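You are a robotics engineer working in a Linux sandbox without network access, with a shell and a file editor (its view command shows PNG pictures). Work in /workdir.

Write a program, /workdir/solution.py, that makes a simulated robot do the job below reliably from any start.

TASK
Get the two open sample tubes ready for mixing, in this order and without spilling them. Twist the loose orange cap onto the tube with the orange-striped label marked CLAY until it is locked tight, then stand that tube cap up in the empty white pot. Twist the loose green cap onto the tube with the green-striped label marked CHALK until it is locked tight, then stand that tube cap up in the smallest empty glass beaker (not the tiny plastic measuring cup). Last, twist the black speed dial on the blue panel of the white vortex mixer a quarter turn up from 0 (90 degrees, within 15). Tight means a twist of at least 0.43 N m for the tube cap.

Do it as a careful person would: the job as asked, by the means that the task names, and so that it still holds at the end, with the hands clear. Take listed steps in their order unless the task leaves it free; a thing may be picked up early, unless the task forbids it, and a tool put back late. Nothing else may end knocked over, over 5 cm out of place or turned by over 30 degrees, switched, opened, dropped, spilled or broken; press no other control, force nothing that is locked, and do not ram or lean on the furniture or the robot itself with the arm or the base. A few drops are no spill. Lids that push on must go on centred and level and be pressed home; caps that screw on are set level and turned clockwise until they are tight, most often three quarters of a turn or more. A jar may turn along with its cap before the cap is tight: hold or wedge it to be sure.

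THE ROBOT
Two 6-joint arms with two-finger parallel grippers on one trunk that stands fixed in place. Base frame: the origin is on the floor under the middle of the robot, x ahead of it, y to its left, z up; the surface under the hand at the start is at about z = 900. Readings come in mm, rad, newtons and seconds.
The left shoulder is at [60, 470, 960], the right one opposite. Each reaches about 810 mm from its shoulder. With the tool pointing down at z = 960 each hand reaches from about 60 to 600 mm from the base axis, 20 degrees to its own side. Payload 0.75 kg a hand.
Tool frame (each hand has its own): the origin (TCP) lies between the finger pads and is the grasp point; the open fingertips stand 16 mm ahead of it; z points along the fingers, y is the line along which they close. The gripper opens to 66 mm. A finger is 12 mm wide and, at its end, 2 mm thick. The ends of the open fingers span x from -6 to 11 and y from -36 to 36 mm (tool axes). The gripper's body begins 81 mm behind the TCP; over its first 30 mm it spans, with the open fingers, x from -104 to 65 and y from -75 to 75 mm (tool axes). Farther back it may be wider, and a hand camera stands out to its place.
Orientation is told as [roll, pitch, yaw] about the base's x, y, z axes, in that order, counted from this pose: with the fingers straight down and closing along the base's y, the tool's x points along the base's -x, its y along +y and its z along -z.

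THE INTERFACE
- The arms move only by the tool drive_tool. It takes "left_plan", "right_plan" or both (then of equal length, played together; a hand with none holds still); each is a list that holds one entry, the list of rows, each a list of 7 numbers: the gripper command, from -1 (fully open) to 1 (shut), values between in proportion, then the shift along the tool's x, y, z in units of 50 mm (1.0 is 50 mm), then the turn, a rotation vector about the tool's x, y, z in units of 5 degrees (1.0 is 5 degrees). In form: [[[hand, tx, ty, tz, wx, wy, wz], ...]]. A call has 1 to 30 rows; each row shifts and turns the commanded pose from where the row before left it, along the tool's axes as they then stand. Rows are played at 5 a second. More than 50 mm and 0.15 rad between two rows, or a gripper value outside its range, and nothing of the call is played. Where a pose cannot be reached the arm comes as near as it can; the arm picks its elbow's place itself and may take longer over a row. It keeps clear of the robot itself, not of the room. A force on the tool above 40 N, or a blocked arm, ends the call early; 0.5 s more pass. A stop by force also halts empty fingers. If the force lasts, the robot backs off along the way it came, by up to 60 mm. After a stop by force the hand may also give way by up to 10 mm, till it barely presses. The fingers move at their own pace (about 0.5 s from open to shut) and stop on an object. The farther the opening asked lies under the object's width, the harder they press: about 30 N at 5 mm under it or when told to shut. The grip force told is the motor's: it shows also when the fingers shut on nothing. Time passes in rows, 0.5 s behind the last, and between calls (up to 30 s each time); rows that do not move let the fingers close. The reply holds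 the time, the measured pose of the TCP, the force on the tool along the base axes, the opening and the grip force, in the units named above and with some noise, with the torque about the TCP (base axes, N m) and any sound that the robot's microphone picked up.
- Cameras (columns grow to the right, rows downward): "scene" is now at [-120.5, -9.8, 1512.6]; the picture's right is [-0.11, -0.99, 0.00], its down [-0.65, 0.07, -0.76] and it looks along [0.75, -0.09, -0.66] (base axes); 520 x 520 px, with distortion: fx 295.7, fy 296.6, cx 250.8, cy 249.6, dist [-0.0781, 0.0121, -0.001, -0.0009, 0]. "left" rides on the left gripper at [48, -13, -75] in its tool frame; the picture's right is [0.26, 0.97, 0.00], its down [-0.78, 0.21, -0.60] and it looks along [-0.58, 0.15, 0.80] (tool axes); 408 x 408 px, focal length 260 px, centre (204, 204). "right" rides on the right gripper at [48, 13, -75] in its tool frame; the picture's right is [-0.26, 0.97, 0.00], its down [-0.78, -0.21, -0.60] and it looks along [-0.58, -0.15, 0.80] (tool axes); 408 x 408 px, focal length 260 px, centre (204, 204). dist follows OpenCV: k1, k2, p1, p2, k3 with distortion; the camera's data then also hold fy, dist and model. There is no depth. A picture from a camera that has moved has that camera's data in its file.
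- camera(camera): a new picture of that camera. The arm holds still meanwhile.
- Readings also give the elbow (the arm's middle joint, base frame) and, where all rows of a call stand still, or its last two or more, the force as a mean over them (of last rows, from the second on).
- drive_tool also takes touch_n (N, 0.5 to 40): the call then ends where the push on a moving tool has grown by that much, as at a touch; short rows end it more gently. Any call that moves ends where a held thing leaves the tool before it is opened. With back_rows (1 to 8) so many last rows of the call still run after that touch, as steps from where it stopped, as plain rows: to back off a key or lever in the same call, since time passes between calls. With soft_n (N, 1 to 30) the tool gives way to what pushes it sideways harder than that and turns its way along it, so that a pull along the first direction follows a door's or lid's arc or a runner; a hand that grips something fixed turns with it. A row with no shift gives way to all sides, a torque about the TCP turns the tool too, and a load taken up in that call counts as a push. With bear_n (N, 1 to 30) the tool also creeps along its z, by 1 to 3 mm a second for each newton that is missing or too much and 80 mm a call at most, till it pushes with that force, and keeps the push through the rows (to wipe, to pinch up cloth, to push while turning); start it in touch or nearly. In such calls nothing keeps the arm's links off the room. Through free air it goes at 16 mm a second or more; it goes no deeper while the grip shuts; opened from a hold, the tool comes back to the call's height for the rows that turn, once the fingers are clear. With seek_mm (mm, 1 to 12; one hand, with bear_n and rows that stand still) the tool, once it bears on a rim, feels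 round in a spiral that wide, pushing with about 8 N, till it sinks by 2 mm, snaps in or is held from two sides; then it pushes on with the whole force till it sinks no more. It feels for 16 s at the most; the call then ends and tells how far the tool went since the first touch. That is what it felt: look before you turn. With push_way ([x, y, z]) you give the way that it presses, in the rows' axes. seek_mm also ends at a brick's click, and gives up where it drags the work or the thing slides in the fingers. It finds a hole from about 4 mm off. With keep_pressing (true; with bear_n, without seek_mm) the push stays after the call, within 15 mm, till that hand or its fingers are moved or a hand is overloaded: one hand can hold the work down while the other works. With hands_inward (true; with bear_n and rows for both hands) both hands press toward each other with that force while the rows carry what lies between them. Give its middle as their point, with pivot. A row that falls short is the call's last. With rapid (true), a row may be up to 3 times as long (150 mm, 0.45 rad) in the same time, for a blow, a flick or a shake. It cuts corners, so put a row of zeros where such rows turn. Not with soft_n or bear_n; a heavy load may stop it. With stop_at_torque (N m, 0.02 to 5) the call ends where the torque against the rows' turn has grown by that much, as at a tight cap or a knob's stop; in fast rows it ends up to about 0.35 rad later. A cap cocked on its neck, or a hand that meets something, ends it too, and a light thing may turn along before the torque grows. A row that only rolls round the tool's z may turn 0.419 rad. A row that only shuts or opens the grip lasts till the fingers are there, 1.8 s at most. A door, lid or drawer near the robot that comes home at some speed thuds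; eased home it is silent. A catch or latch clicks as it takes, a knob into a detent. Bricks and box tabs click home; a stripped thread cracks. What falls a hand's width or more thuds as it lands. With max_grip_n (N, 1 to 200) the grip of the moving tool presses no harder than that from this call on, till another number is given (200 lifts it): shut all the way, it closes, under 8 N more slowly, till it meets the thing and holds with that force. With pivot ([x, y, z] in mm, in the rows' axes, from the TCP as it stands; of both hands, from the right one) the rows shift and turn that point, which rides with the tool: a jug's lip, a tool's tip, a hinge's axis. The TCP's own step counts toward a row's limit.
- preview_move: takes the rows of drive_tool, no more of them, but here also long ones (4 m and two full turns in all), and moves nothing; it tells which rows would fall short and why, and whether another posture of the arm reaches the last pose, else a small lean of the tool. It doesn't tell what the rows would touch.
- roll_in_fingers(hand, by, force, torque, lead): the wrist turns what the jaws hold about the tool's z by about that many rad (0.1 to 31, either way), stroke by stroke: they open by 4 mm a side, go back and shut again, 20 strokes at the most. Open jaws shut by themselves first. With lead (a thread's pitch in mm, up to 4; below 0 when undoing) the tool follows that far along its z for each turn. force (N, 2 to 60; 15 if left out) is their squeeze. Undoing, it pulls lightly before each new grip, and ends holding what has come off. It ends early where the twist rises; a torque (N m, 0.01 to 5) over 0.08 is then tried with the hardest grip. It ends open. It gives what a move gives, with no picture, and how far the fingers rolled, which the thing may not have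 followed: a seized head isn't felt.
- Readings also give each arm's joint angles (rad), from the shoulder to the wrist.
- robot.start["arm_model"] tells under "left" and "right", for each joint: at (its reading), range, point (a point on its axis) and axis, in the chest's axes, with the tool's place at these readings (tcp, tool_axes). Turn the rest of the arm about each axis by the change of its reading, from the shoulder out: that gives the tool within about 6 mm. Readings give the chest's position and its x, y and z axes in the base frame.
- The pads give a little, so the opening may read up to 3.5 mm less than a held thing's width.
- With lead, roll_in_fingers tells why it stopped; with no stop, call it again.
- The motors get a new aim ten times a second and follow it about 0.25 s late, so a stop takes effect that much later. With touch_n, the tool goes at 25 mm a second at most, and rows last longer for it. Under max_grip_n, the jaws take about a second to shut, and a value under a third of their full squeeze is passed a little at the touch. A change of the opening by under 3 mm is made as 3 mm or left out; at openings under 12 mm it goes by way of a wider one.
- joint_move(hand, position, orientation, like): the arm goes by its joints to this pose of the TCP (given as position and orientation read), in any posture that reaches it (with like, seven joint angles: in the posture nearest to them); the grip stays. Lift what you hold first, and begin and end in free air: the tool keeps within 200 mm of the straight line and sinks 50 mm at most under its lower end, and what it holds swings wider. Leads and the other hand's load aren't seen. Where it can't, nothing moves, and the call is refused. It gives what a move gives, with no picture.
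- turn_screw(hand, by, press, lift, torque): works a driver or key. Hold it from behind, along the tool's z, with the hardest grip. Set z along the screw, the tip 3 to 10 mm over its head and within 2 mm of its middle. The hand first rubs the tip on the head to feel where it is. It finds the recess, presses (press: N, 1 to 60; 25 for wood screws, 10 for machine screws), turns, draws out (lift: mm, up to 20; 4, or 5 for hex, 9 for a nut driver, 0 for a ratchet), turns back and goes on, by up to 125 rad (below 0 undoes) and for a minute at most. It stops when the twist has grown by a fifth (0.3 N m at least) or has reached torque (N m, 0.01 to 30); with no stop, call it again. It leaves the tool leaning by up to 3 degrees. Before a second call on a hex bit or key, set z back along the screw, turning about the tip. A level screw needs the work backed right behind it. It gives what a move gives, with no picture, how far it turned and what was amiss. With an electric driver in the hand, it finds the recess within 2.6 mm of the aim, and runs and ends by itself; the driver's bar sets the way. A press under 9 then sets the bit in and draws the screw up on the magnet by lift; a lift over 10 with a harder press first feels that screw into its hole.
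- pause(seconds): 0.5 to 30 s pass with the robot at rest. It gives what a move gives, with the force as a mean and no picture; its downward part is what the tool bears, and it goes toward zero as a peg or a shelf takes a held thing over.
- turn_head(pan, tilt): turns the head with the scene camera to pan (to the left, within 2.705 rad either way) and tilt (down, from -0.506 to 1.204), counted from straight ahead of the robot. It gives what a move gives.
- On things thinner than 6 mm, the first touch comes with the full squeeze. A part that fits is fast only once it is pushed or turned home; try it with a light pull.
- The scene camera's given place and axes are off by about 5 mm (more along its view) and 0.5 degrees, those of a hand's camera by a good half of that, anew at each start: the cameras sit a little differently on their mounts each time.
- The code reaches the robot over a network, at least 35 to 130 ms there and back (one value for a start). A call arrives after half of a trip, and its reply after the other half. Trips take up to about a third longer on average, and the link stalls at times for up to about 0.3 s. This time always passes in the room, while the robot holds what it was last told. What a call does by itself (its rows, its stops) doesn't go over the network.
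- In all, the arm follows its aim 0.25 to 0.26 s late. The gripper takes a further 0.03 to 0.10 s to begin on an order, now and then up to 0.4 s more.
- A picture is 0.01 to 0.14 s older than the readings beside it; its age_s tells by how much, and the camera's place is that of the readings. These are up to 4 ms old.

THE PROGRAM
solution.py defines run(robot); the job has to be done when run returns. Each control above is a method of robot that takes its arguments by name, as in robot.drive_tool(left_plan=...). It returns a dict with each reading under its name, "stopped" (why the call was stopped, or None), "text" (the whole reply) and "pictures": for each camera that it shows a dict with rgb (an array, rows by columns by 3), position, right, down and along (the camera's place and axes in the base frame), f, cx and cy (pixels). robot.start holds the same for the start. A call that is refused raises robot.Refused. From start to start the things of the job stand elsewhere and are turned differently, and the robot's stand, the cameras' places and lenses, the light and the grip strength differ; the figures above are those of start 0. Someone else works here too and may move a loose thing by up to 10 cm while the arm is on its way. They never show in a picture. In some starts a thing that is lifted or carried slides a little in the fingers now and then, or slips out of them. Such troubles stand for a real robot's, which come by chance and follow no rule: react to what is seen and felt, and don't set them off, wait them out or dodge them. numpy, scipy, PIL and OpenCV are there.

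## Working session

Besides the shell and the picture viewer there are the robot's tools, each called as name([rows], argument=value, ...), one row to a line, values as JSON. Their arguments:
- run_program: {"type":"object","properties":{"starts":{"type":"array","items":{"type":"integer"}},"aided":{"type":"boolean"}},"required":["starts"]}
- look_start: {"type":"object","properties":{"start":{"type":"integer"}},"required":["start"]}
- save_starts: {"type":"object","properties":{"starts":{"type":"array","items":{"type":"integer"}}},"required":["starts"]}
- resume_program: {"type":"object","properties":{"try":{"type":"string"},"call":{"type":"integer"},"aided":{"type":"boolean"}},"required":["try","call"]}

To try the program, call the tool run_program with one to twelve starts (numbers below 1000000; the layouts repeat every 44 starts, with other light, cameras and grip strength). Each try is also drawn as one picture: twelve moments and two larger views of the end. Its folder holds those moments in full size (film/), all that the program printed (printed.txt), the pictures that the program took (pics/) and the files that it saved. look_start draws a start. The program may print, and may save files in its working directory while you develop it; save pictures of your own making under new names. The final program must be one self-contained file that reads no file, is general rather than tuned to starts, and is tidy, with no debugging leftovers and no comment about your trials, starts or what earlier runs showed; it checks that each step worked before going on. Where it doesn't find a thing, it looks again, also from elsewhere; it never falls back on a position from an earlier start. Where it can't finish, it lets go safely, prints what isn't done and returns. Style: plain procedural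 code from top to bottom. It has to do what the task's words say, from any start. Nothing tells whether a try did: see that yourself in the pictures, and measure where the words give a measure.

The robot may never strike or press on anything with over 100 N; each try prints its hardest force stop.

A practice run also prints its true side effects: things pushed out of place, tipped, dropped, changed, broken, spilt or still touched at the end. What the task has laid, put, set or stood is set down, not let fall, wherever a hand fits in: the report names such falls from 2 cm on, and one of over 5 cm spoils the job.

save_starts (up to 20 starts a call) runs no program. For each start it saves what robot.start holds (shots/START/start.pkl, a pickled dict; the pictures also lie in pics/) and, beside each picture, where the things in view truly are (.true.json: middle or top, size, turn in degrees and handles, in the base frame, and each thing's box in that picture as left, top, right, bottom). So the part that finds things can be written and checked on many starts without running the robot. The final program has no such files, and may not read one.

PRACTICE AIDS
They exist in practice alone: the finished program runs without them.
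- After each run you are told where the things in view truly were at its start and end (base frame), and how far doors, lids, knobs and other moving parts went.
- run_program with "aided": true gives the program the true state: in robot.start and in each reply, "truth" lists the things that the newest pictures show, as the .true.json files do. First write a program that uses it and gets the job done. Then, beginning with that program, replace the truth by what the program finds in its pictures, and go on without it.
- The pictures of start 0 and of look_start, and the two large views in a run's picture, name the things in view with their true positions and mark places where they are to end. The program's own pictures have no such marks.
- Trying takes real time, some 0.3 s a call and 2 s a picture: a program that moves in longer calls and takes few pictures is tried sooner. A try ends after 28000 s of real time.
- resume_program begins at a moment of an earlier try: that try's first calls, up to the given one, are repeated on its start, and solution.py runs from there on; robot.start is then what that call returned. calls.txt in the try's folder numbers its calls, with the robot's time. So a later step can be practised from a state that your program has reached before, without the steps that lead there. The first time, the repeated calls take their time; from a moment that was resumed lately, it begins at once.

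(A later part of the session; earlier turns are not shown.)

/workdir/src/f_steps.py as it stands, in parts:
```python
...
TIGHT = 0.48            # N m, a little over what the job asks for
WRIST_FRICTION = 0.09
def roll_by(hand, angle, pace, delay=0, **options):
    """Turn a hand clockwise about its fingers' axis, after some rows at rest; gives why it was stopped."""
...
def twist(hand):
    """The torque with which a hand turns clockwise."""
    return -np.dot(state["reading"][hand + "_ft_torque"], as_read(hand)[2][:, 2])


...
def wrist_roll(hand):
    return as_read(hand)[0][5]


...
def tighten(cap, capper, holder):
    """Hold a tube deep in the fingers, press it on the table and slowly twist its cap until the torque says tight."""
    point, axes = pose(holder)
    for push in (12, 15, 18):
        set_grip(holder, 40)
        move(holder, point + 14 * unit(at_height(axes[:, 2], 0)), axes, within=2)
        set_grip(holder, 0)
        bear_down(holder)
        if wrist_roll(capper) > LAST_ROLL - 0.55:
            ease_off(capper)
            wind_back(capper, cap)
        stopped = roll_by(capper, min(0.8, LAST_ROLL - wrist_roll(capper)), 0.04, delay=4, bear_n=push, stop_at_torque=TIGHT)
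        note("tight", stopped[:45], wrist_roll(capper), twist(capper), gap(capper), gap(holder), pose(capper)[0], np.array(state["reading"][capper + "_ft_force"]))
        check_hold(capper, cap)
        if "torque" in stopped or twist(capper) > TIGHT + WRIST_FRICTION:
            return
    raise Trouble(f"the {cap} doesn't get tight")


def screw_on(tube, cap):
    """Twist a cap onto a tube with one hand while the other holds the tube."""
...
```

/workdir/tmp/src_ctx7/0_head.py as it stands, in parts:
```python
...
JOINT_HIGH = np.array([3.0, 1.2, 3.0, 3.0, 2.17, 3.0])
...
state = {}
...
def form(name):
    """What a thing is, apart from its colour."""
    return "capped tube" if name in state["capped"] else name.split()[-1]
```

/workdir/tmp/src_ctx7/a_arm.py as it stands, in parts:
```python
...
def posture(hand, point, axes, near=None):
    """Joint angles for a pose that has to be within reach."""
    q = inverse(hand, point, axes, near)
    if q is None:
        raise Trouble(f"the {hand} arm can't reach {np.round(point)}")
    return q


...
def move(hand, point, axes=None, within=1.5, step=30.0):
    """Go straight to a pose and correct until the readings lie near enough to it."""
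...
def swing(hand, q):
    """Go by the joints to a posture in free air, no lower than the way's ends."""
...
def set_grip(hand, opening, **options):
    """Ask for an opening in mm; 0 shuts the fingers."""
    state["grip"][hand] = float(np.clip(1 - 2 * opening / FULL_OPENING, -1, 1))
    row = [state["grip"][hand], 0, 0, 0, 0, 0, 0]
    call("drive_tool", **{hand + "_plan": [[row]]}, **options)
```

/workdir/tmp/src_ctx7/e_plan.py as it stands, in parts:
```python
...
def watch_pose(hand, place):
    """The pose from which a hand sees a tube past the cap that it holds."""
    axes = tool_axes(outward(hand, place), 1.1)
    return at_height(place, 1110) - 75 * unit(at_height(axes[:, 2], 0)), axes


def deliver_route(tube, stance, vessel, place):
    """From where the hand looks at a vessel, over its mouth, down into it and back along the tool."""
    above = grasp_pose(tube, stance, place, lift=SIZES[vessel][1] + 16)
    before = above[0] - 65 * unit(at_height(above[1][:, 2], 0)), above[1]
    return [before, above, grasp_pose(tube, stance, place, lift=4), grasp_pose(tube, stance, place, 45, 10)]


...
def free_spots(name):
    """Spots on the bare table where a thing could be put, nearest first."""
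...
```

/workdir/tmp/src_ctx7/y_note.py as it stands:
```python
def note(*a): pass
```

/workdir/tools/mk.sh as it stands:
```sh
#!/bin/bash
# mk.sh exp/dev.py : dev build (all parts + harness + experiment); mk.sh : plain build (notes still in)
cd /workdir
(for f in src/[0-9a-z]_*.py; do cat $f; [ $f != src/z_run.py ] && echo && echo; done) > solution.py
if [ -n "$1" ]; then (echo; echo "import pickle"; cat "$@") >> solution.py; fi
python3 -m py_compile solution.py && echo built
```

```bash
cd /workdir; python3 -c "
import pickle;s=pickle.load(open('shots/3/start.pkl','rb'));print(s['arm_model']['left']['range'],s['arm_model']['right']['range'])"; python3 - <<'E'
p='/workdir/src/f_steps.py'
s=open(p).read()
old='''        if "torque" in stopped or twist(capper) > TIGHT + WRIST_FRICTION:
            return
'''
new='''        if "torque" in stopped or twist(capper) > TIGHT + WRIST_FRICTION:
            # The wrist backs off at a stop, so a last nip follows, in which the tube slips before the thread can strip.
            roll_by(capper, min(0.3, JOINT_HIGH[5] - wrist_roll(capper)), 0.04, delay=4, bear_n=12)
            note("nip", wrist_roll(capper), twist(capper))
            return
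'''
assert old in s
open(p,'w').write(s.replace(old,new))
E
grep -n "note(" src/*.py | cut -c1-60 | wc -l
```

```text
[[-3.05433, 3.05433], [-1.81514, 1.22173], [0.0, 0.0], [0.03491, 3.10669], [-3.05433, 3.05433], [-1.8326, 2.19911], [-3.05433, 3.05433]] [[-3.05433, 3.05433], [-1.81514, 1.22173], [0.0, 0.0], [0.03491, 3.10669], [-3.05433, 3.05433], [-1.8326, 2.19911], [-3.05433, 3.05433]]
26
```

```bash
cd /workdir; cat > exp/e14.py <<'E'
_rng = [None]; _todo = []
def _nudge(name):
    spots = free_spots(name); d = np.linalg.norm(spots - state['places'][name], axis=1)
    near = spots[(d > 20) & (d < 70)]
    spot = near[_rng[0].integers(len(near))] if len(near) else state['places'][name] + [-25, 0, 0]
    note('INJECT', name, spot - state['places'][name]); state['places'][name] = spot
def _due(tag):
    if tag in _todo: _todo.remove(tag); return True
_close_in, _hold_tube, _lower_into, _prepare = close_in, hold_tube, lower_into, prepare
def close_in(name, stance):
    if _due(form(name)): _nudge(name)
    return _close_in(name, stance)
def hold_tube(tube, stance, capper):
    if _due('hold'): _nudge(tube)
    if _due('drop'):
        swing(capper, posture(capper, *watch_pose(capper, state["places"][tube] + [-60, 0, 0])))
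        note('INJECT', 'drop'); set_grip(capper, 45); set_grip(capper, 0)
    return _hold_tube(tube, stance, capper)
def lower_into(hand, tube, vessel, stance):
    if _due('lower'):
        _nudge(vessel); move(hand, *deliver_route(tube, stance, vessel, state['places'][vessel])[1], within=3)
    return _lower_into(hand, tube, vessel, stance)
def prepare(plan, *names):
    r = _prepare(plan, *names)
    if plan is plan_delivery and _due(names[1]): _nudge(names[1])
    return r
_run2 = run
def run(robot):
    _rng[0] = np.random.default_rng(int(abs(robot.start['left_position'][0]) * 1000) + int(np.asarray(robot.start['pictures']['scene']['rgb']).sum()))
    _todo[:] = [['cap', 'beaker', 'lower', 'tube'], ['hold', 'capped tube', 'pot'], ['hold', 'lower', 'cap', 'beaker'], ['drop', 'capped tube']][_rng[0].integers(4)]
    _run2(robot)
E
tools/mk.sh exp/dev.py exp/e14.py
```

```text
built
```

run_program(starts=[4400,4401,4402,4403,4412,4425,4433,4434], aided=true)

```text
start 4400: the program ran to its end; ended at 693 s after 387 calls; force stops 0; side effects: none; picture: runs/043_start4400/film.png
truly, at the start (base frame, mm): sample tube middle [493.0, -131.0, 955.0], turned -156.0 degrees; rod pot middle [605.0, -74.0, 945.0], turned -44.0 degrees; sample tube middle [461.0, -23.0, 955.0], turned 69.0 degrees; small beaker middle [681.0, 67.0, 936.0], turned -46.0 degrees; vortex speed dial middle [593.0, 158.0, 953.0], turned to 0.0 degrees (shut 0.0, open 180.0); tube cap middle [341.0, -490.0, 993.0], turned -110.0 degrees; tube cap middle [350.0, 70.0, 906.0], turned -90.0 degrees; sample tube middle [341.0, -490.0, 948.0], turned -110.0 degrees; syringe tip cap middle [390.0, -672.0, 908.0], turned -90.0 degrees; steel nut middle [369.0, -590.0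, 902.0], turned -75.0 degrees; tube cap middle [350.0, -90.0, 906.0], turned -90.0 degrees; run key middle [514.0, -579.0, 945.0], slid to -0.0 (shut 0.0, open 2.0); glass beaker middle [408.0, -437.0, 945.0], turned -115.0 degrees; stop key middle [514.0, -555.0, 945.0], slid to -0.0 (shut 0.0, open 2.0); volume key middle [514.0, -531.0, 945.0], slid to -0.0 (shut 0.0, open 2.0); rate key middle [514.0, -507.0, 945.0], slid to -0.0 (shut 0.0, open 2.0)
truly, at the end (base frame, mm): sample tube middle [608.0, -73.0, 959.0], turned 178.0 degrees; rod pot middle [605.0, -74.0, 945.0], turned -44.0 degrees; sample tube middle [681.0, 64.0, 959.0], turned 56.0 degrees; small beaker middle [681.0, 67.0, 936.0], turned -46.0 degrees; vortex speed dial middle [593.0, 157.0, 953.0], turned to 89.2 degrees (shut 0.0, open 180.0); tube cap middle [341.0, -490.0, 993.0], turned -110.0 degrees; sample tube middle [341.0, -490.0, 948.0], turned -110.0 degrees; glass beaker middle [408.0, -437.0, 945.0], turned -115.0 degrees; rubber stopper middle [403.0, -454.0, 922.0], turned -90.0 degrees; steel nut middle [369.0, -590.0, 902.0], turned -75.0 degrees; stir dial middle [559.0, 370.0, 951.0], turned to 0.0 degrees (shut 0.0, open 180.0); heat dial middle [559.0, 470.0, 951.0], turned to 0.0 degrees (shut 0.0, open 180.0); stop key middle [514.0, -555.0, 945.0], slid to -0.0 (shut 0.0, open 2.0); run key middle [514.0, -579.0, 945.0], slid to -0.0 (shut 0.0, open 2.0); measuring cup middle [542.0, -295.0, 919.0], turned -90.0 degrees; syringe tip cap middle [390.0, -672.0, 908.0], turned -90.0 degrees
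truly, parts that move: vortex speed dial turns from 0 (shut) to 180 (open) degrees: 0 at the start, 0 to 89.2 on the way, 89.2 at the end; run key slides from 0 (shut) to 2 (open) mm: -0 at the start, -0 to -0 on the way, -0 at the end; stop key slides from 0 (shut) to 2 (open) mm: -0 at the start, -0 to -0 on the way, -0 at the end; volume key slides from 0 (shut) to 2 (open) mm: -0 at the start, -0 to -0 on the way, -0 at the end; rate key slides from 0 (shut) to 2 (open) mm: -0 at the start, -0 to -0 on the way, -0 at the end; stir dial turns from 0 (shut) to 180 (open) degrees: 0 at the start, 0 to 0 on the way, 0 at the end; heat dial turns from 0 (shut) to 180 (open) degrees: 0 at the start, 0 to 0 on the way, 0 at the end; vortex cup slides from 0 (shut) to 4 (open) mm: -0 at the start, -0 to -0 on the way, -0 at the end
screw_on the orange cap isn't where it was
screw_on the CLAY tube isn't where it was
stand_in the pot isn't where it was
stand_in the beaker isn't where it was
Done.

start 4401: the program ran to its end; ended at 594 s after 337 calls; force stops 0; side effects: none; picture: runs/043_start4401/film.png
truly, at the start (base frame, mm): sample tube middle [402.0, -116.0, 955.0], turned -111.0 degrees; rod pot middle [569.0, -108.0, 945.0], turned 144.0 degrees; sample tube middle [430.0, 287.0, 955.0], turned 125.0 degrees; small beaker middle [622.0, 103.0, 936.0], turned -149.0 degrees; vortex speed dial middle [593.0, 208.0, 953.0], turned to 0.0 degrees (shut 0.0, open 180.0); tube cap middle [341.0, -440.0, 993.0], turned -110.0 degrees; sample tube middle [341.0, -440.0, 948.0], turned -110.0 degrees; glass beaker middle [408.0, -387.0, 945.0], turned -115.0 degrees; rubber stopper middle [403.0, -403.0, 922.0], turned -90.0 degrees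; steel nut middle [369.0, -540.0, 902.0], turned -75.0 degrees; tube cap middle [350.0, 120.0, 906.0], turned -90.0 degrees; volume key middle [514.0, -481.0, 945.0], slid to -0.0 (shut 0.0, open 2.0); rate key middle [514.0, -457.0, 945.0], slid to -0.0 (shut 0.0, open 2.0); stop key middle [514.0, -505.0, 945.0], slid to -0.0 (shut 0.0, open 2.0); syringe tip cap middle [390.0, -622.0, 908.0], turned -90.0 degrees; run key middle [514.0, -529.0, 945.0], slid to -0.0 (shut 0.0, open 2.0)
truly, at the end (base frame, mm): sample tube middle [600.0, -65.0, 955.0], turned -151.0 degrees; rod pot middle [569.0, -108.0, 945.0], turned 144.0 degrees; sample tube middle [623.0, 103.0, 959.0], turned 75.0 degrees; small beaker middle [622.0, 103.0, 936.0], turned -149.0 degrees; vortex speed dial middle [593.0, 208.0, 953.0], turned to 88.1 degrees (shut 0.0, open 180.0); tube cap middle [341.0, -440.0, 993.0], turned -110.0 degrees; sample tube middle [341.0, -440.0, 948.0], turned -110.0 degrees; glass beaker middle [408.0, -387.0, 945.0], turned -115.0 degrees; rubber stopper middle [403.0, -403.0, 922.0], turned -90.0 degrees; steel nut middle [369.0, -540.0, 902.0], turned -75.0 degrees; rate key middle [514.0, -457.0, 945.0], slid to -0.0 (shut 0.0, open 2.0); volume key middle [514.0, -481.0, 945.0], slid to -0.0 (shut 0.0, open 2.0); run key middle [514.0, -529.0, 945.0], slid to -0.0 (shut 0.0, open 2.0); stir dial middle [559.0, 420.0, 951.0], turned to 0.0 degrees (shut 0.0, open 180.0); syringe tip cap middle [390.0, -622.0, 908.0], turned -90.0 degrees; heat dial middle [559.0, 520.0, 951.0], turned to 0.0 degrees (shut 0.0, open 180.0)
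truly, parts that move: vortex speed dial turns from 0 (shut) to 180 (open) degrees: 0 at the start, 0 to 88.1 on the way, 88.1 at the end; volume key slides from 0 (shut) to 2 (open) mm: -0 at the start, -0 to -0 on the way, -0 at the end; rate key slides from 0 (shut) to 2 (open) mm: -0 at the start, -0 to -0 on the way, -0 at the end; stop key slides from 0 (shut) to 2 (open) mm: -0 at the start, -0 to -0 on the way, -0 at the end; run key slides from 0 (shut) to 2 (open) mm: -0 at the start, -0 to -0 on the way, -0 at the end; stir dial turns from 0 (shut) to 180 (open) degrees: 0 at the start, 0 to 0 on the way, 0 at the end; vortex cup slides from 0 (shut) to 4 (open) mm: -0 at the start, -0 to -0 on the way, -0 at the end; heat dial turns from 0 (shut) to 180 (open) degrees: 0 at the start, 0 to 0 on the way, 0 at the end
screw_on the orange cap isn't where it was
screw_on the CHALK tube isn't where it was
stand_in the beaker isn't where it was
Done.

start 4402: the program ran to its end; ended at 695 s after 372 calls; force stops 0; side effects: none; picture: runs/043_start4402/film.png
truly, at the start (base frame, mm): sample tube middle [454.0, -370.0, 955.0], turned 76.0 degrees; rod pot middle [676.0, -140.0, 945.0], turned -173.0 degrees; sample tube middle [413.0, 16.0, 955.0], turned 56.0 degrees; small beaker middle [518.0, -136.0, 936.0], turned -108.0 degrees; vortex speed dial middle [593.0, 58.0, 953.0], turned to 0.0 degrees (shut 0.0, open 180.0); tube cap middle [350.0, -190.0, 906.0], turned -90.0 degrees; tube cap middle [350.0, -30.0, 906.0], turned -90.0 degrees; heat dial middle [559.0, 370.0, 951.0], turned to 0.0 degrees (shut 0.0, open 180.0); beaker with blue crystals middle [580.0, 485.0, 947.0], turned -90.0 degrees; large beaker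 middle [595.0, 590.0, 956.0], turned -90.0 degrees; stir dial middle [559.0, 270.0, 951.0], turned to 0.0 degrees (shut 0.0, open 180.0); tube cap middle [341.0, -590.0, 993.0], turned -110.0 degrees; measuring cup middle [542.0, -395.0, 919.0], turned -90.0 degrees; glass beaker middle [408.0, -537.0, 945.0], turned -115.0 degrees; sample tube middle [341.0, -590.0, 948.0], turned -110.0 degrees
truly, at the end (base frame, mm): sample tube middle [677.0, -139.0, 959.0], turned 60.0 degrees; rod pot middle [676.0, -140.0, 945.0], turned -173.0 degrees; sample tube middle [520.0, -135.0, 959.0], turned 28.0 degrees; small beaker middle [518.0, -136.0, 936.0], turned -108.0 degrees; vortex speed dial middle [593.0, 57.0, 953.0], turned to 89.4 degrees (shut 0.0, open 180.0); tube cap middle [341.0, -590.0, 993.0], turned -110.0 degrees; glass beaker middle [408.0, -537.0, 945.0], turned -115.0 degrees; sample tube middle [341.0, -590.0, 948.0], turned -110.0 degrees; rubber stopper middle [403.0, -554.0, 922.0], turned -90.0 degrees; heat dial middle [559.0, 370.0, 951.0], turned to 0.0 degrees (shut 0.0, open 180.0); measuring cup middle [542.0, -395.0, 919.0], turned -90.0 degrees; stir dial middle [559.0, 270.0, 951.0], turned to 0.0 degrees (shut 0.0, open 180.0); rate key middle [514.0, -607.0, 945.0], slid to -0.0 (shut 0.0, open 2.0); beaker with blue crystals middle [580.0, 485.0, 947.0], turned -90.0 degrees; tube cap middle [520.0, -135.0, 1011.0], turned -150.0 degrees; volume key middle [514.0, -631.0, 945.0], slid to -0.0 (shut 0.0, open 2.0)
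truly, parts that move: vortex speed dial turns from 0 (shut) to 180 (open) degrees: 0 at the start, 0 to 89.4 on the way, 89.4 at the end; heat dial turns from 0 (shut) to 180 (open) degrees: 0 at the start, 0 to 0 on the way, 0 at the end; stir dial turns from 0 (shut) to 180 (open) degrees: 0 at the start, 0 to 0 on the way, 0 at the end; rate key slides from 0 (shut) to 2 (open) mm: -0 at the start, -0 to -0 on the way, -0 at the end; volume key slides from 0 (shut) to 2 (open) mm: -0 at the start, -0 to -0 on the way, -0 at the end; stop key slides from 0 (shut) to 2 (open) mm: -0 at the start, -0 to -0 on the way, -0 at the end; run key slides from 0 (shut) to 2 (open) mm: -0 at the start, -0 to -0 on the way, -0 at the end; vortex cup slides from 0 (shut) to 4 (open) mm: -0 at the start, -0 to -0 on the way, -0 at the end
screw_on the CLAY tube isn't where it was
screw_on the orange cap isn't where it was
stand_in the pot isn't where it was
stand_in the beaker isn't where it was
Done.

start 4403: the program ran to its end; ended at 695 s after 408 calls; force stops 0; side effects: none; picture: runs/043_start4403/film.png
truly, at the start (base frame, mm): sample tube middle [373.0, -249.0, 955.0], turned 103.0 degrees; rod pot middle [550.0, -182.0, 945.0], turned 157.0 degrees; sample tube middle [491.0, 26.0, 955.0], turned -132.0 degrees; small beaker middle [655.0, -79.0, 936.0], turned 162.0 degrees; vortex speed dial middle [593.0, 158.0, 953.0], turned to 0.0 degrees (shut 0.0, open 180.0); tube cap middle [350.0, -90.0, 906.0], turned -90.0 degrees; tube cap middle [350.0, 70.0, 906.0], turned -90.0 degrees; heat dial middle [559.0, 470.0, 951.0], turned to 0.0 degrees (shut 0.0, open 180.0); stir dial middle [559.0, 370.0, 951.0], turned to 0.0 degrees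 (shut 0.0, open 180.0); beaker with blue crystals middle [580.0, 585.0, 947.0], turned -90.0 degrees; measuring cup middle [542.0, -295.0, 919.0], turned -90.0 degrees; tube cap middle [341.0, -490.0, 993.0], turned -110.0 degrees; glass beaker middle [408.0, -437.0, 945.0], turned -115.0 degrees; large beaker middle [595.0, 690.0, 956.0], turned -90.0 degrees; hotplate stirrer middle [653.0, 420.0, 945.0], turned -90.0 degrees; sample tube middle [341.0, -490.0, 948.0], turned -110.0 degrees
truly, at the end (base frame, mm): sample tube middle [556.0, -181.0, 959.0], turned 96.0 degrees; rod pot middle [550.0, -182.0, 945.0], turned 157.0 degrees; sample tube middle [657.0, -82.0, 959.0], turned -168.0 degrees; small beaker middle [655.0, -79.0, 936.0], turned 162.0 degrees; vortex speed dial middle [593.0, 158.0, 953.0], turned to 88.4 degrees (shut 0.0, open 180.0); tube cap middle [341.0, -490.0, 993.0], turned -110.0 degrees; sample tube middle [341.0, -490.0, 948.0], turned -110.0 degrees; glass beaker middle [408.0, -437.0, 945.0], turned -115.0 degrees; rubber stopper middle [403.0, -454.0, 922.0], turned -90.0 degrees; rate key middle [514.0, -507.0, 945.0], slid to -0.0 (shut 0.0, open 2.0); steel nut middle [369.0, -590.0, 902.0], turned -75.0 degrees; volume key middle [514.0, -531.0, 945.0], slid to -0.0 (shut 0.0, open 2.0); stir dial middle [559.0, 370.0, 951.0], turned to 0.0 degrees (shut 0.0, open 180.0); stop key middle [514.0, -555.0, 945.0], slid to -0.0 (shut 0.0, open 2.0); heat dial middle [559.0, 470.0, 951.0], turned to 0.0 degrees (shut 0.0, open 180.0); run key middle [514.0, -579.0, 945.0], slid to -0.0 (shut 0.0, open 2.0)
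truly, parts that move: vortex speed dial turns from 0 (shut) to 180 (open) degrees: 0 at the start, 0 to 88.4 on the way, 88.4 at the end; heat dial turns from 0 (shut) to 180 (open) degrees: 0 at the start, 0 to 0 on the way, 0 at the end; stir dial turns from 0 (shut) to 180 (open) degrees: 0 at the start, 0 to 0 on the way, 0 at the end; rate key slides from 0 (shut) to 2 (open) mm: -0 at the start, -0 to -0 on the way, -0 at the end; volume key slides from 0 (shut) to 2 (open) mm: -0 at the start, -0 to -0 on the way, -0 at the end; stop key slides from 0 (shut) to 2 (open) mm: -0 at the start, -0 to -0 on the way, -0 at the end; run key slides from 0 (shut) to 2 (open) mm: -0 at the start, -0 to -0 on the way, -0 at the end; vortex cup slides from 0 (shut) to 4 (open) mm: -0 at the start, -0 to -0 on the way, -0 at the end
screw_on the orange cap isn't where it was
screw_on the CLAY tube isn't where it was
stand_in the pot isn't where it was
stand_in the beaker isn't where it was
Done.

start 4412: the program ran to its end; ended at 631 s after 350 calls; force stops 0; side effects: none; picture: runs/043_start4412/film.png
truly, at the start (base frame, mm): sample tube middle [469.0, 14.0, 955.0], turned 34.0 degrees; rod pot middle [647.0, -137.0, 945.0], turned -130.0 degrees; sample tube middle [359.0, 153.0, 955.0], turned -128.0 degrees; small beaker middle [585.0, 65.0, 936.0], turned 116.0 degrees; vortex speed dial middle [593.0, 158.0, 953.0], turned to 0.0 degrees (shut 0.0, open 180.0); tube cap middle [341.0, -490.0, 993.0], turned -110.0 degrees; sample tube middle [341.0, -490.0, 948.0], turned -110.0 degrees; glass beaker middle [408.0, -437.0, 945.0], turned -115.0 degrees; rubber stopper middle [403.0, -453.0, 922.0], turned -90.0 degrees;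 steel nut middle [369.0, -590.0, 902.0], turned -75.0 degrees; tube cap middle [350.0, 70.0, 906.0], turned -90.0 degrees; rate key middle [514.0, -507.0, 945.0], slid to -0.0 (shut 0.0, open 2.0); volume key middle [514.0, -531.0, 945.0], slid to -0.0 (shut 0.0, open 2.0); stop key middle [514.0, -555.0, 945.0], slid to -0.0 (shut 0.0, open 2.0); run key middle [514.0, -579.0, 945.0], slid to -0.0 (shut 0.0, open 2.0); syringe tip cap middle [390.0, -672.0, 908.0], turned -90.0 degrees
truly, at the end (base frame, mm): sample tube middle [651.0, -136.0, 959.0], turned -4.0 degrees; rod pot middle [647.0, -137.0, 945.0], turned -130.0 degrees; sample tube middle [591.0, 69.0, 959.0], turned -127.0 degrees; small beaker middle [585.0, 65.0, 936.0], turned 116.0 degrees; vortex speed dial middle [593.0, 157.0, 953.0], turned to 89.1 degrees (shut 0.0, open 180.0); tube cap middle [341.0, -490.0, 993.0], turned -110.0 degrees; sample tube middle [341.0, -490.0, 948.0], turned -110.0 degrees; glass beaker middle [408.0, -437.0, 945.0], turned -115.0 degrees; rubber stopper middle [403.0, -453.0, 922.0], turned -90.0 degrees; steel nut middle [369.0, -590.0, 902.0], turned -75.0 degrees; rate key middle [514.0, -507.0, 945.0], slid to -0.0 (shut 0.0, open 2.0); stir dial middle [559.0, 370.0, 951.0], turned to 0.0 degrees (shut 0.0, open 180.0); heat dial middle [559.0, 470.0, 951.0], turned to 0.0 degrees (shut 0.0, open 180.0); volume key middle [514.0, -531.0, 945.0], slid to -0.0 (shut 0.0, open 2.0); stop key middle [514.0, -555.0, 945.0], slid to -0.0 (shut 0.0, open 2.0); run key middle [514.0, -579.0, 945.0], slid to -0.0 (shut 0.0, open 2.0)
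truly, parts that move: vortex speed dial turns from 0 (shut) to 180 (open) degrees: 0 at the start, 0 to 89.1 on the way, 89.1 at the end; rate key slides from 0 (shut) to 2 (open) mm: -0 at the start, -0 to -0 on the way, -0 at the end; volume key slides from 0 (shut) to 2 (open) mm: -0 at the start, -0 to -0 on the way, -0 at the end; stop key slides from 0 (shut) to 2 (open) mm: -0 at the start, -0 to -0 on the way, -0 at the end; run key slides from 0 (shut) to 2 (open) mm: -0 at the start, -0 to -0 on the way, -0 at the end; stir dial turns from 0 (shut) to 180 (open) degrees: 0 at the start, 0 to 0 on the way, 0 at the end; heat dial turns from 0 (shut) to 180 (open) degrees: 0 at the start, 0 to 0 on the way, 0 at the end; vortex cup slides from 0 (shut) to 4 (open) mm: -0 at the start, -0 to -0 on the way, -0 at the end
screw_on the CLAY tube isn't where it was
screw_on the orange cap isn't where it was
stand_in the pot isn't where it was
Done.

start 4425: the program ran to its end; ended at 349 s after 165 calls; force stops 0; side effects: tube clay/cap tipped; picture: runs/043_start4425/film.png
truly, at the start (base frame, mm): sample tube middle [381.0, -126.0, 955.0], turned 2.0 degrees; rod pot middle [560.0, -27.0, 945.0], turned 178.0 degrees; sample tube middle [418.0, 325.0, 955.0], turned 127.0 degrees; small beaker middle [710.0, 134.0, 936.0], turned -36.0 degrees; vortex speed dial middle [593.0, 258.0, 953.0], turned to 0.0 degrees (shut 0.0, open 180.0); tube cap middle [341.0, -390.0, 993.0], turned -110.0 degrees; sample tube middle [341.0, -390.0, 948.0], turned -110.0 degrees; steel nut middle [369.0, -490.0, 902.0], turned -75.0 degrees; glass beaker middle [408.0, -337.0, 945.0], turned -115.0 degrees; syringe tip cap middle [390.0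, -572.0, 908.0], turned -90.0 degrees; tube cap middle [350.0, 170.0, 906.0], turned -90.0 degrees; run key middle [514.0, -479.0, 945.0], slid to -0.0 (shut 0.0, open 2.0); stop key middle [514.0, -455.0, 945.0], slid to -0.0 (shut 0.0, open 2.0); volume key middle [514.0, -431.0, 945.0], slid to -0.0 (shut 0.0, open 2.0); rate key middle [514.0, -407.0, 945.0], slid to -0.0 (shut 0.0, open 2.0); tube cap middle [350.0, 10.0, 906.0], turned -90.0 degrees
truly, at the end (base frame, mm): sample tube middle [381.0, -126.0, 955.0], turned 2.0 degrees; rod pot middle [560.0, -27.0, 945.0], turned 178.0 degrees; sample tube middle [418.0, 325.0, 955.0], turned 127.0 degrees; small beaker middle [710.0, 134.0, 936.0], turned -36.0 degrees; vortex speed dial middle [593.0, 258.0, 953.0], turned to 0.0 degrees (shut 0.0, open 180.0); tube cap middle [341.0, -390.0, 993.0], turned -110.0 degrees; sample tube middle [341.0, -390.0, 948.0], turned -110.0 degrees; glass beaker middle [408.0, -337.0, 945.0], turned -115.0 degrees; rubber stopper middle [403.0, -353.0, 922.0], turned -90.0 degrees; steel nut middle [369.0, -490.0, 902.0], turned -75.0 degrees; rate key middle [514.0, -407.0, 945.0], slid to -0.0 (shut 0.0, open 2.0); volume key middle [514.0, -431.0, 945.0], slid to -0.0 (shut 0.0, open 2.0); stop key middle [514.0, -455.0, 945.0], slid to -0.0 (shut 0.0, open 2.0); run key middle [514.0, -479.0, 945.0], slid to -0.0 (shut 0.0, open 2.0); syringe tip cap middle [390.0, -572.0, 908.0], turned -90.0 degrees; stir dial middle [559.0, 470.0, 951.0], turned to 0.0 degrees (shut 0.0, open 180.0)
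truly, parts that move: vortex speed dial turns from 0 (shut) to 180 (open) degrees: 0 at the start, 0 to 0 on the way, 0 at the end; run key slides from 0 (shut) to 2 (open) mm: -0 at the start, -0 to -0 on the way, -0 at the end; stop key slides from 0 (shut) to 2 (open) mm: -0 at the start, -0 to -0 on the way, -0 at the end; volume key slides from 0 (shut) to 2 (open) mm: -0 at the start, -0 to -0 on the way, -0 at the end; rate key slides from 0 (shut) to 2 (open) mm: -0 at the start, -0 to -0 on the way, -0 at the end; stir dial turns from 0 (shut) to 180 (open) degrees: 0 at the start, 0 to 0 on the way, 0 at the end; vortex cup slides from 0 (shut) to 4 (open) mm: -0 at the start, -0 to -0 on the way, -0 at the end; heat dial turns from 0 (shut) to 180 (open) degrees: 0 at the start, 0 to 0 on the way, 0 at the end
screw_on the right arm can't reach [ 318.  -34. 1088.]
screw_on the orange cap isn't where it was
screw_on the orange cap isn't where it was
screw_on the orange cap isn't where it was
screw_on the orange cap isn't where it was
Not done: the orange cap isn't tight on the CLAY tube; the CLAY tube doesn't stand in the pot; the green cap isn't tight on the CHALK tube; the CHALK tube doesn't stand in the beaker; the dial isn't set

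start 4433: the program ran to its end; ended at 710 s after 381 calls; force stops 0; side effects: none; picture: runs/043_start4433/film.png
truly, at the start (base frame, mm): sample tube middle [422.0, -234.0, 955.0], turned 41.0 degrees; rod pot middle [520.0, -37.0, 945.0], turned -82.0 degrees; sample tube middle [381.0, 120.0, 955.0], turned -101.0 degrees; small beaker middle [673.0, 68.0, 936.0], turned -12.0 degrees; vortex speed dial middle [593.0, 158.0, 953.0], turned to 0.0 degrees (shut 0.0, open 180.0); tube cap middle [350.0, 70.0, 906.0], turned -90.0 degrees; tube cap middle [350.0, -90.0, 906.0], turned -90.0 degrees; measuring cup middle [542.0, -295.0, 919.0], turned -90.0 degrees; tube cap middle [341.0, -490.0, 993.0], turned -110.0 degrees; glass beaker middle [408.0, -437.0, 945.0], turned -115.0 degrees; stir dial middle [559.0, 370.0, 951.0], turned to 0.0 degrees (shut 0.0, open 180.0); vortex cup middle [673.0, 180.0, 994.0], slid to -0.0 (shut 0.0, open 4.0); sample tube middle [341.0, -490.0, 948.0], turned -110.0 degrees
truly, at the end (base frame, mm): sample tube middle [522.0, -39.0, 959.0], turned 8.0 degrees; rod pot middle [520.0, -37.0, 945.0], turned -82.0 degrees; sample tube middle [672.0, 70.0, 959.0], turned -179.0 degrees; small beaker middle [673.0, 68.0, 936.0], turned -12.0 degrees; vortex speed dial middle [593.0, 158.0, 953.0], turned to 89.5 degrees (shut 0.0, open 180.0); tube cap middle [341.0, -490.0, 993.0], turned -110.0 degrees; sample tube middle [341.0, -490.0, 948.0], turned -110.0 degrees; glass beaker middle [408.0, -437.0, 945.0], turned -115.0 degrees; rubber stopper middle [403.0, -453.0, 922.0], turned -90.0 degrees; steel nut middle [369.0, -590.0, 902.0], turned -75.0 degrees; rate key middle [514.0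, -507.0, 945.0], slid to -0.0 (shut 0.0, open 2.0); stir dial middle [559.0, 370.0, 951.0], turned to 0.0 degrees (shut 0.0, open 180.0); volume key middle [514.0, -531.0, 945.0], slid to -0.0 (shut 0.0, open 2.0); heat dial middle [559.0, 470.0, 951.0], turned to 0.0 degrees (shut 0.0, open 180.0); stop key middle [514.0, -555.0, 945.0], slid to -0.0 (shut 0.0, open 2.0); measuring cup middle [542.0, -295.0, 919.0], turned -90.0 degrees
truly, parts that move: vortex speed dial turns from 0 (shut) to 180 (open) degrees: 0 at the start, 0 to 89.5 on the way, 89.5 at the end; stir dial turns from 0 (shut) to 180 (open) degrees: 0 at the start, 0 to 0 on the way, 0 at the end; vortex cup slides from 0 (shut) to 4 (open) mm: -0 at the start, -0 to -0 on the way, -0 at the end; heat dial turns from 0 (shut) to 180 (open) degrees: 0 at the start, 0 to 0 on the way, 0 at the end; rate key slides from 0 (shut) to 2 (open) mm: -0 at the start, -0 to -0 on the way, -0 at the end; volume key slides from 0 (shut) to 2 (open) mm: -0 at the start, -0 to -0 on the way, -0 at the end; run key slides from 0 (shut) to 2 (open) mm: -0 at the start, -0 to -0 on the way, -0 at the end; dial turns from 0 (shut) to 355 (open) degrees: 0 at the start, 0 to 0 on the way, 0 at the end
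stand_in the pot isn't where it was
stand_in the CLAY tube isn't where it was
Done.

start 4434: the program ran to its end; ended at 654 s after 360 calls; force stops 0; side effects: none; picture: runs/043_start4434/film.png
truly, at the start (base frame, mm): sample tube middle [344.0, -165.0, 955.0], turned -5.0 degrees; rod pot middle [643.0, -142.0, 945.0], turned -149.0 degrees; sample tube middle [447.0, 51.0, 955.0], turned 110.0 degrees; small beaker middle [595.0, -13.0, 936.0], turned 98.0 degrees; vortex speed dial middle [593.0, 158.0, 953.0], turned to 0.0 degrees (shut 0.0, open 180.0); tube cap middle [350.0, -90.0, 906.0], turned -90.0 degrees; tube cap middle [350.0, 70.0, 906.0], turned -90.0 degrees; tube cap middle [341.0, -490.0, 993.0], turned -110.0 degrees; measuring cup middle [542.0, -295.0, 919.0], turned -90.0 degrees; glass beaker middle [408.0, -437.0, 945.0], turned -115.0 degrees; sample tube middle [341.0, -490.0, 948.0], turned -110.0 degrees; stir dial middle [559.0, 370.0, 951.0], turned to 0.0 degrees (shut 0.0, open 180.0)
truly, at the end (base frame, mm): sample tube middle [645.0, -140.0, 959.0], turned -26.0 degrees; rod pot middle [643.0, -142.0, 945.0], turned -149.0 degrees; sample tube middle [597.0, -10.0, 959.0], turned 91.0 degrees; small beaker middle [595.0, -13.0, 936.0], turned 98.0 degrees; vortex speed dial middle [594.0, 156.0, 953.0], turned to 90.4 degrees (shut 0.0, open 180.0); tube cap middle [341.0, -490.0, 993.0], turned -110.0 degrees; sample tube middle [341.0, -490.0, 948.0], turned -110.0 degrees; glass beaker middle [408.0, -437.0, 945.0], turned -115.0 degrees; rubber stopper middle [403.0, -454.0, 922.0], turned -90.0 degrees; steel nut middle [369.0, -590.0, 902.0], turned -75.0 degrees; rate key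 middle [514.0, -507.0, 945.0], slid to -0.0 (shut 0.0, open 2.0); volume key middle [514.0, -531.0, 945.0], slid to -0.0 (shut 0.0, open 2.0); stir dial middle [559.0, 370.0, 951.0], turned to 0.0 degrees (shut 0.0, open 180.0); stop key middle [514.0, -555.0, 945.0], slid to -0.0 (shut 0.0, open 2.0); heat dial middle [559.0, 470.0, 951.0], turned to 0.0 degrees (shut 0.0, open 180.0); run key middle [514.0, -579.0, 945.0], slid to -0.0 (shut 0.0, open 2.0)
truly, parts that move: vortex speed dial turns from 0 (shut) to 180 (open) degrees: 0 at the start, 0 to 90.8 on the way, 90.4 at the end; stir dial turns from 0 (shut) to 180 (open) degrees: 0 at the start, 0 to 0 on the way, 0 at the end; heat dial turns from 0 (shut) to 180 (open) degrees: 0 at the start, 0 to 0 on the way, 0 at the end; rate key slides from 0 (shut) to 2 (open) mm: -0 at the start, -0 to -0 on the way, -0 at the end; volume key slides from 0 (shut) to 2 (open) mm: -0 at the start, -0 to -0 on the way, -0 at the end; stop key slides from 0 (shut) to 2 (open) mm: -0 at the start, -0 to -0 on the way, -0 at the end; run key slides from 0 (shut) to 2 (open) mm: -0 at the start, -0 to -0 on the way, -0 at the end; vortex cup slides from 0 (shut) to 4 (open) mm: -0 at the start, -0 to -0 on the way, -0 at the end
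screw_on the orange cap isn't where it was
stand_in the pot isn't where it was
screw_on the CHALK tube isn't where it was
stand_in the beaker isn't where it was
Done.
```

```bash
cd /workdir; ls; ls src; wc -l src/*; cat tools/mk.sh
```

```text
__pycache__
dev
exp
pics
runs
shots
solution.py
src
start0
tmp
tools
0_head.py
a_arm.py
b_view.py
c_outline.py
d_calibrate.py
d_survey.py
e_plan.py
f_steps.py
y_note.py
z_run.py
   51 src/0_head.py
  315 src/a_arm.py
   66 src/b_view.py
  174 src/c_outline.py
   97 src/d_calibrate.py
  168 src/d_survey.py
  259 src/e_plan.py
  395 src/f_steps.py
    1 src/y_note.py
   43 src/z_run.py
 1569 total
#!/bin/bash
# mk.sh exp/dev.py : dev build (all parts + harness + experiment); mk.sh : plain build (notes still in)
cd /workdir
(for f in src/[0-9a-z]_*.py; do cat $f; [ $f != src/z_run.py ] && echo && echo; done) > solution.py
if [ -n "$1" ]; then (echo; echo "import pickle"; cat "$@") >> solution.py; fi
python3 -m py_compile solution.py && echo built
```

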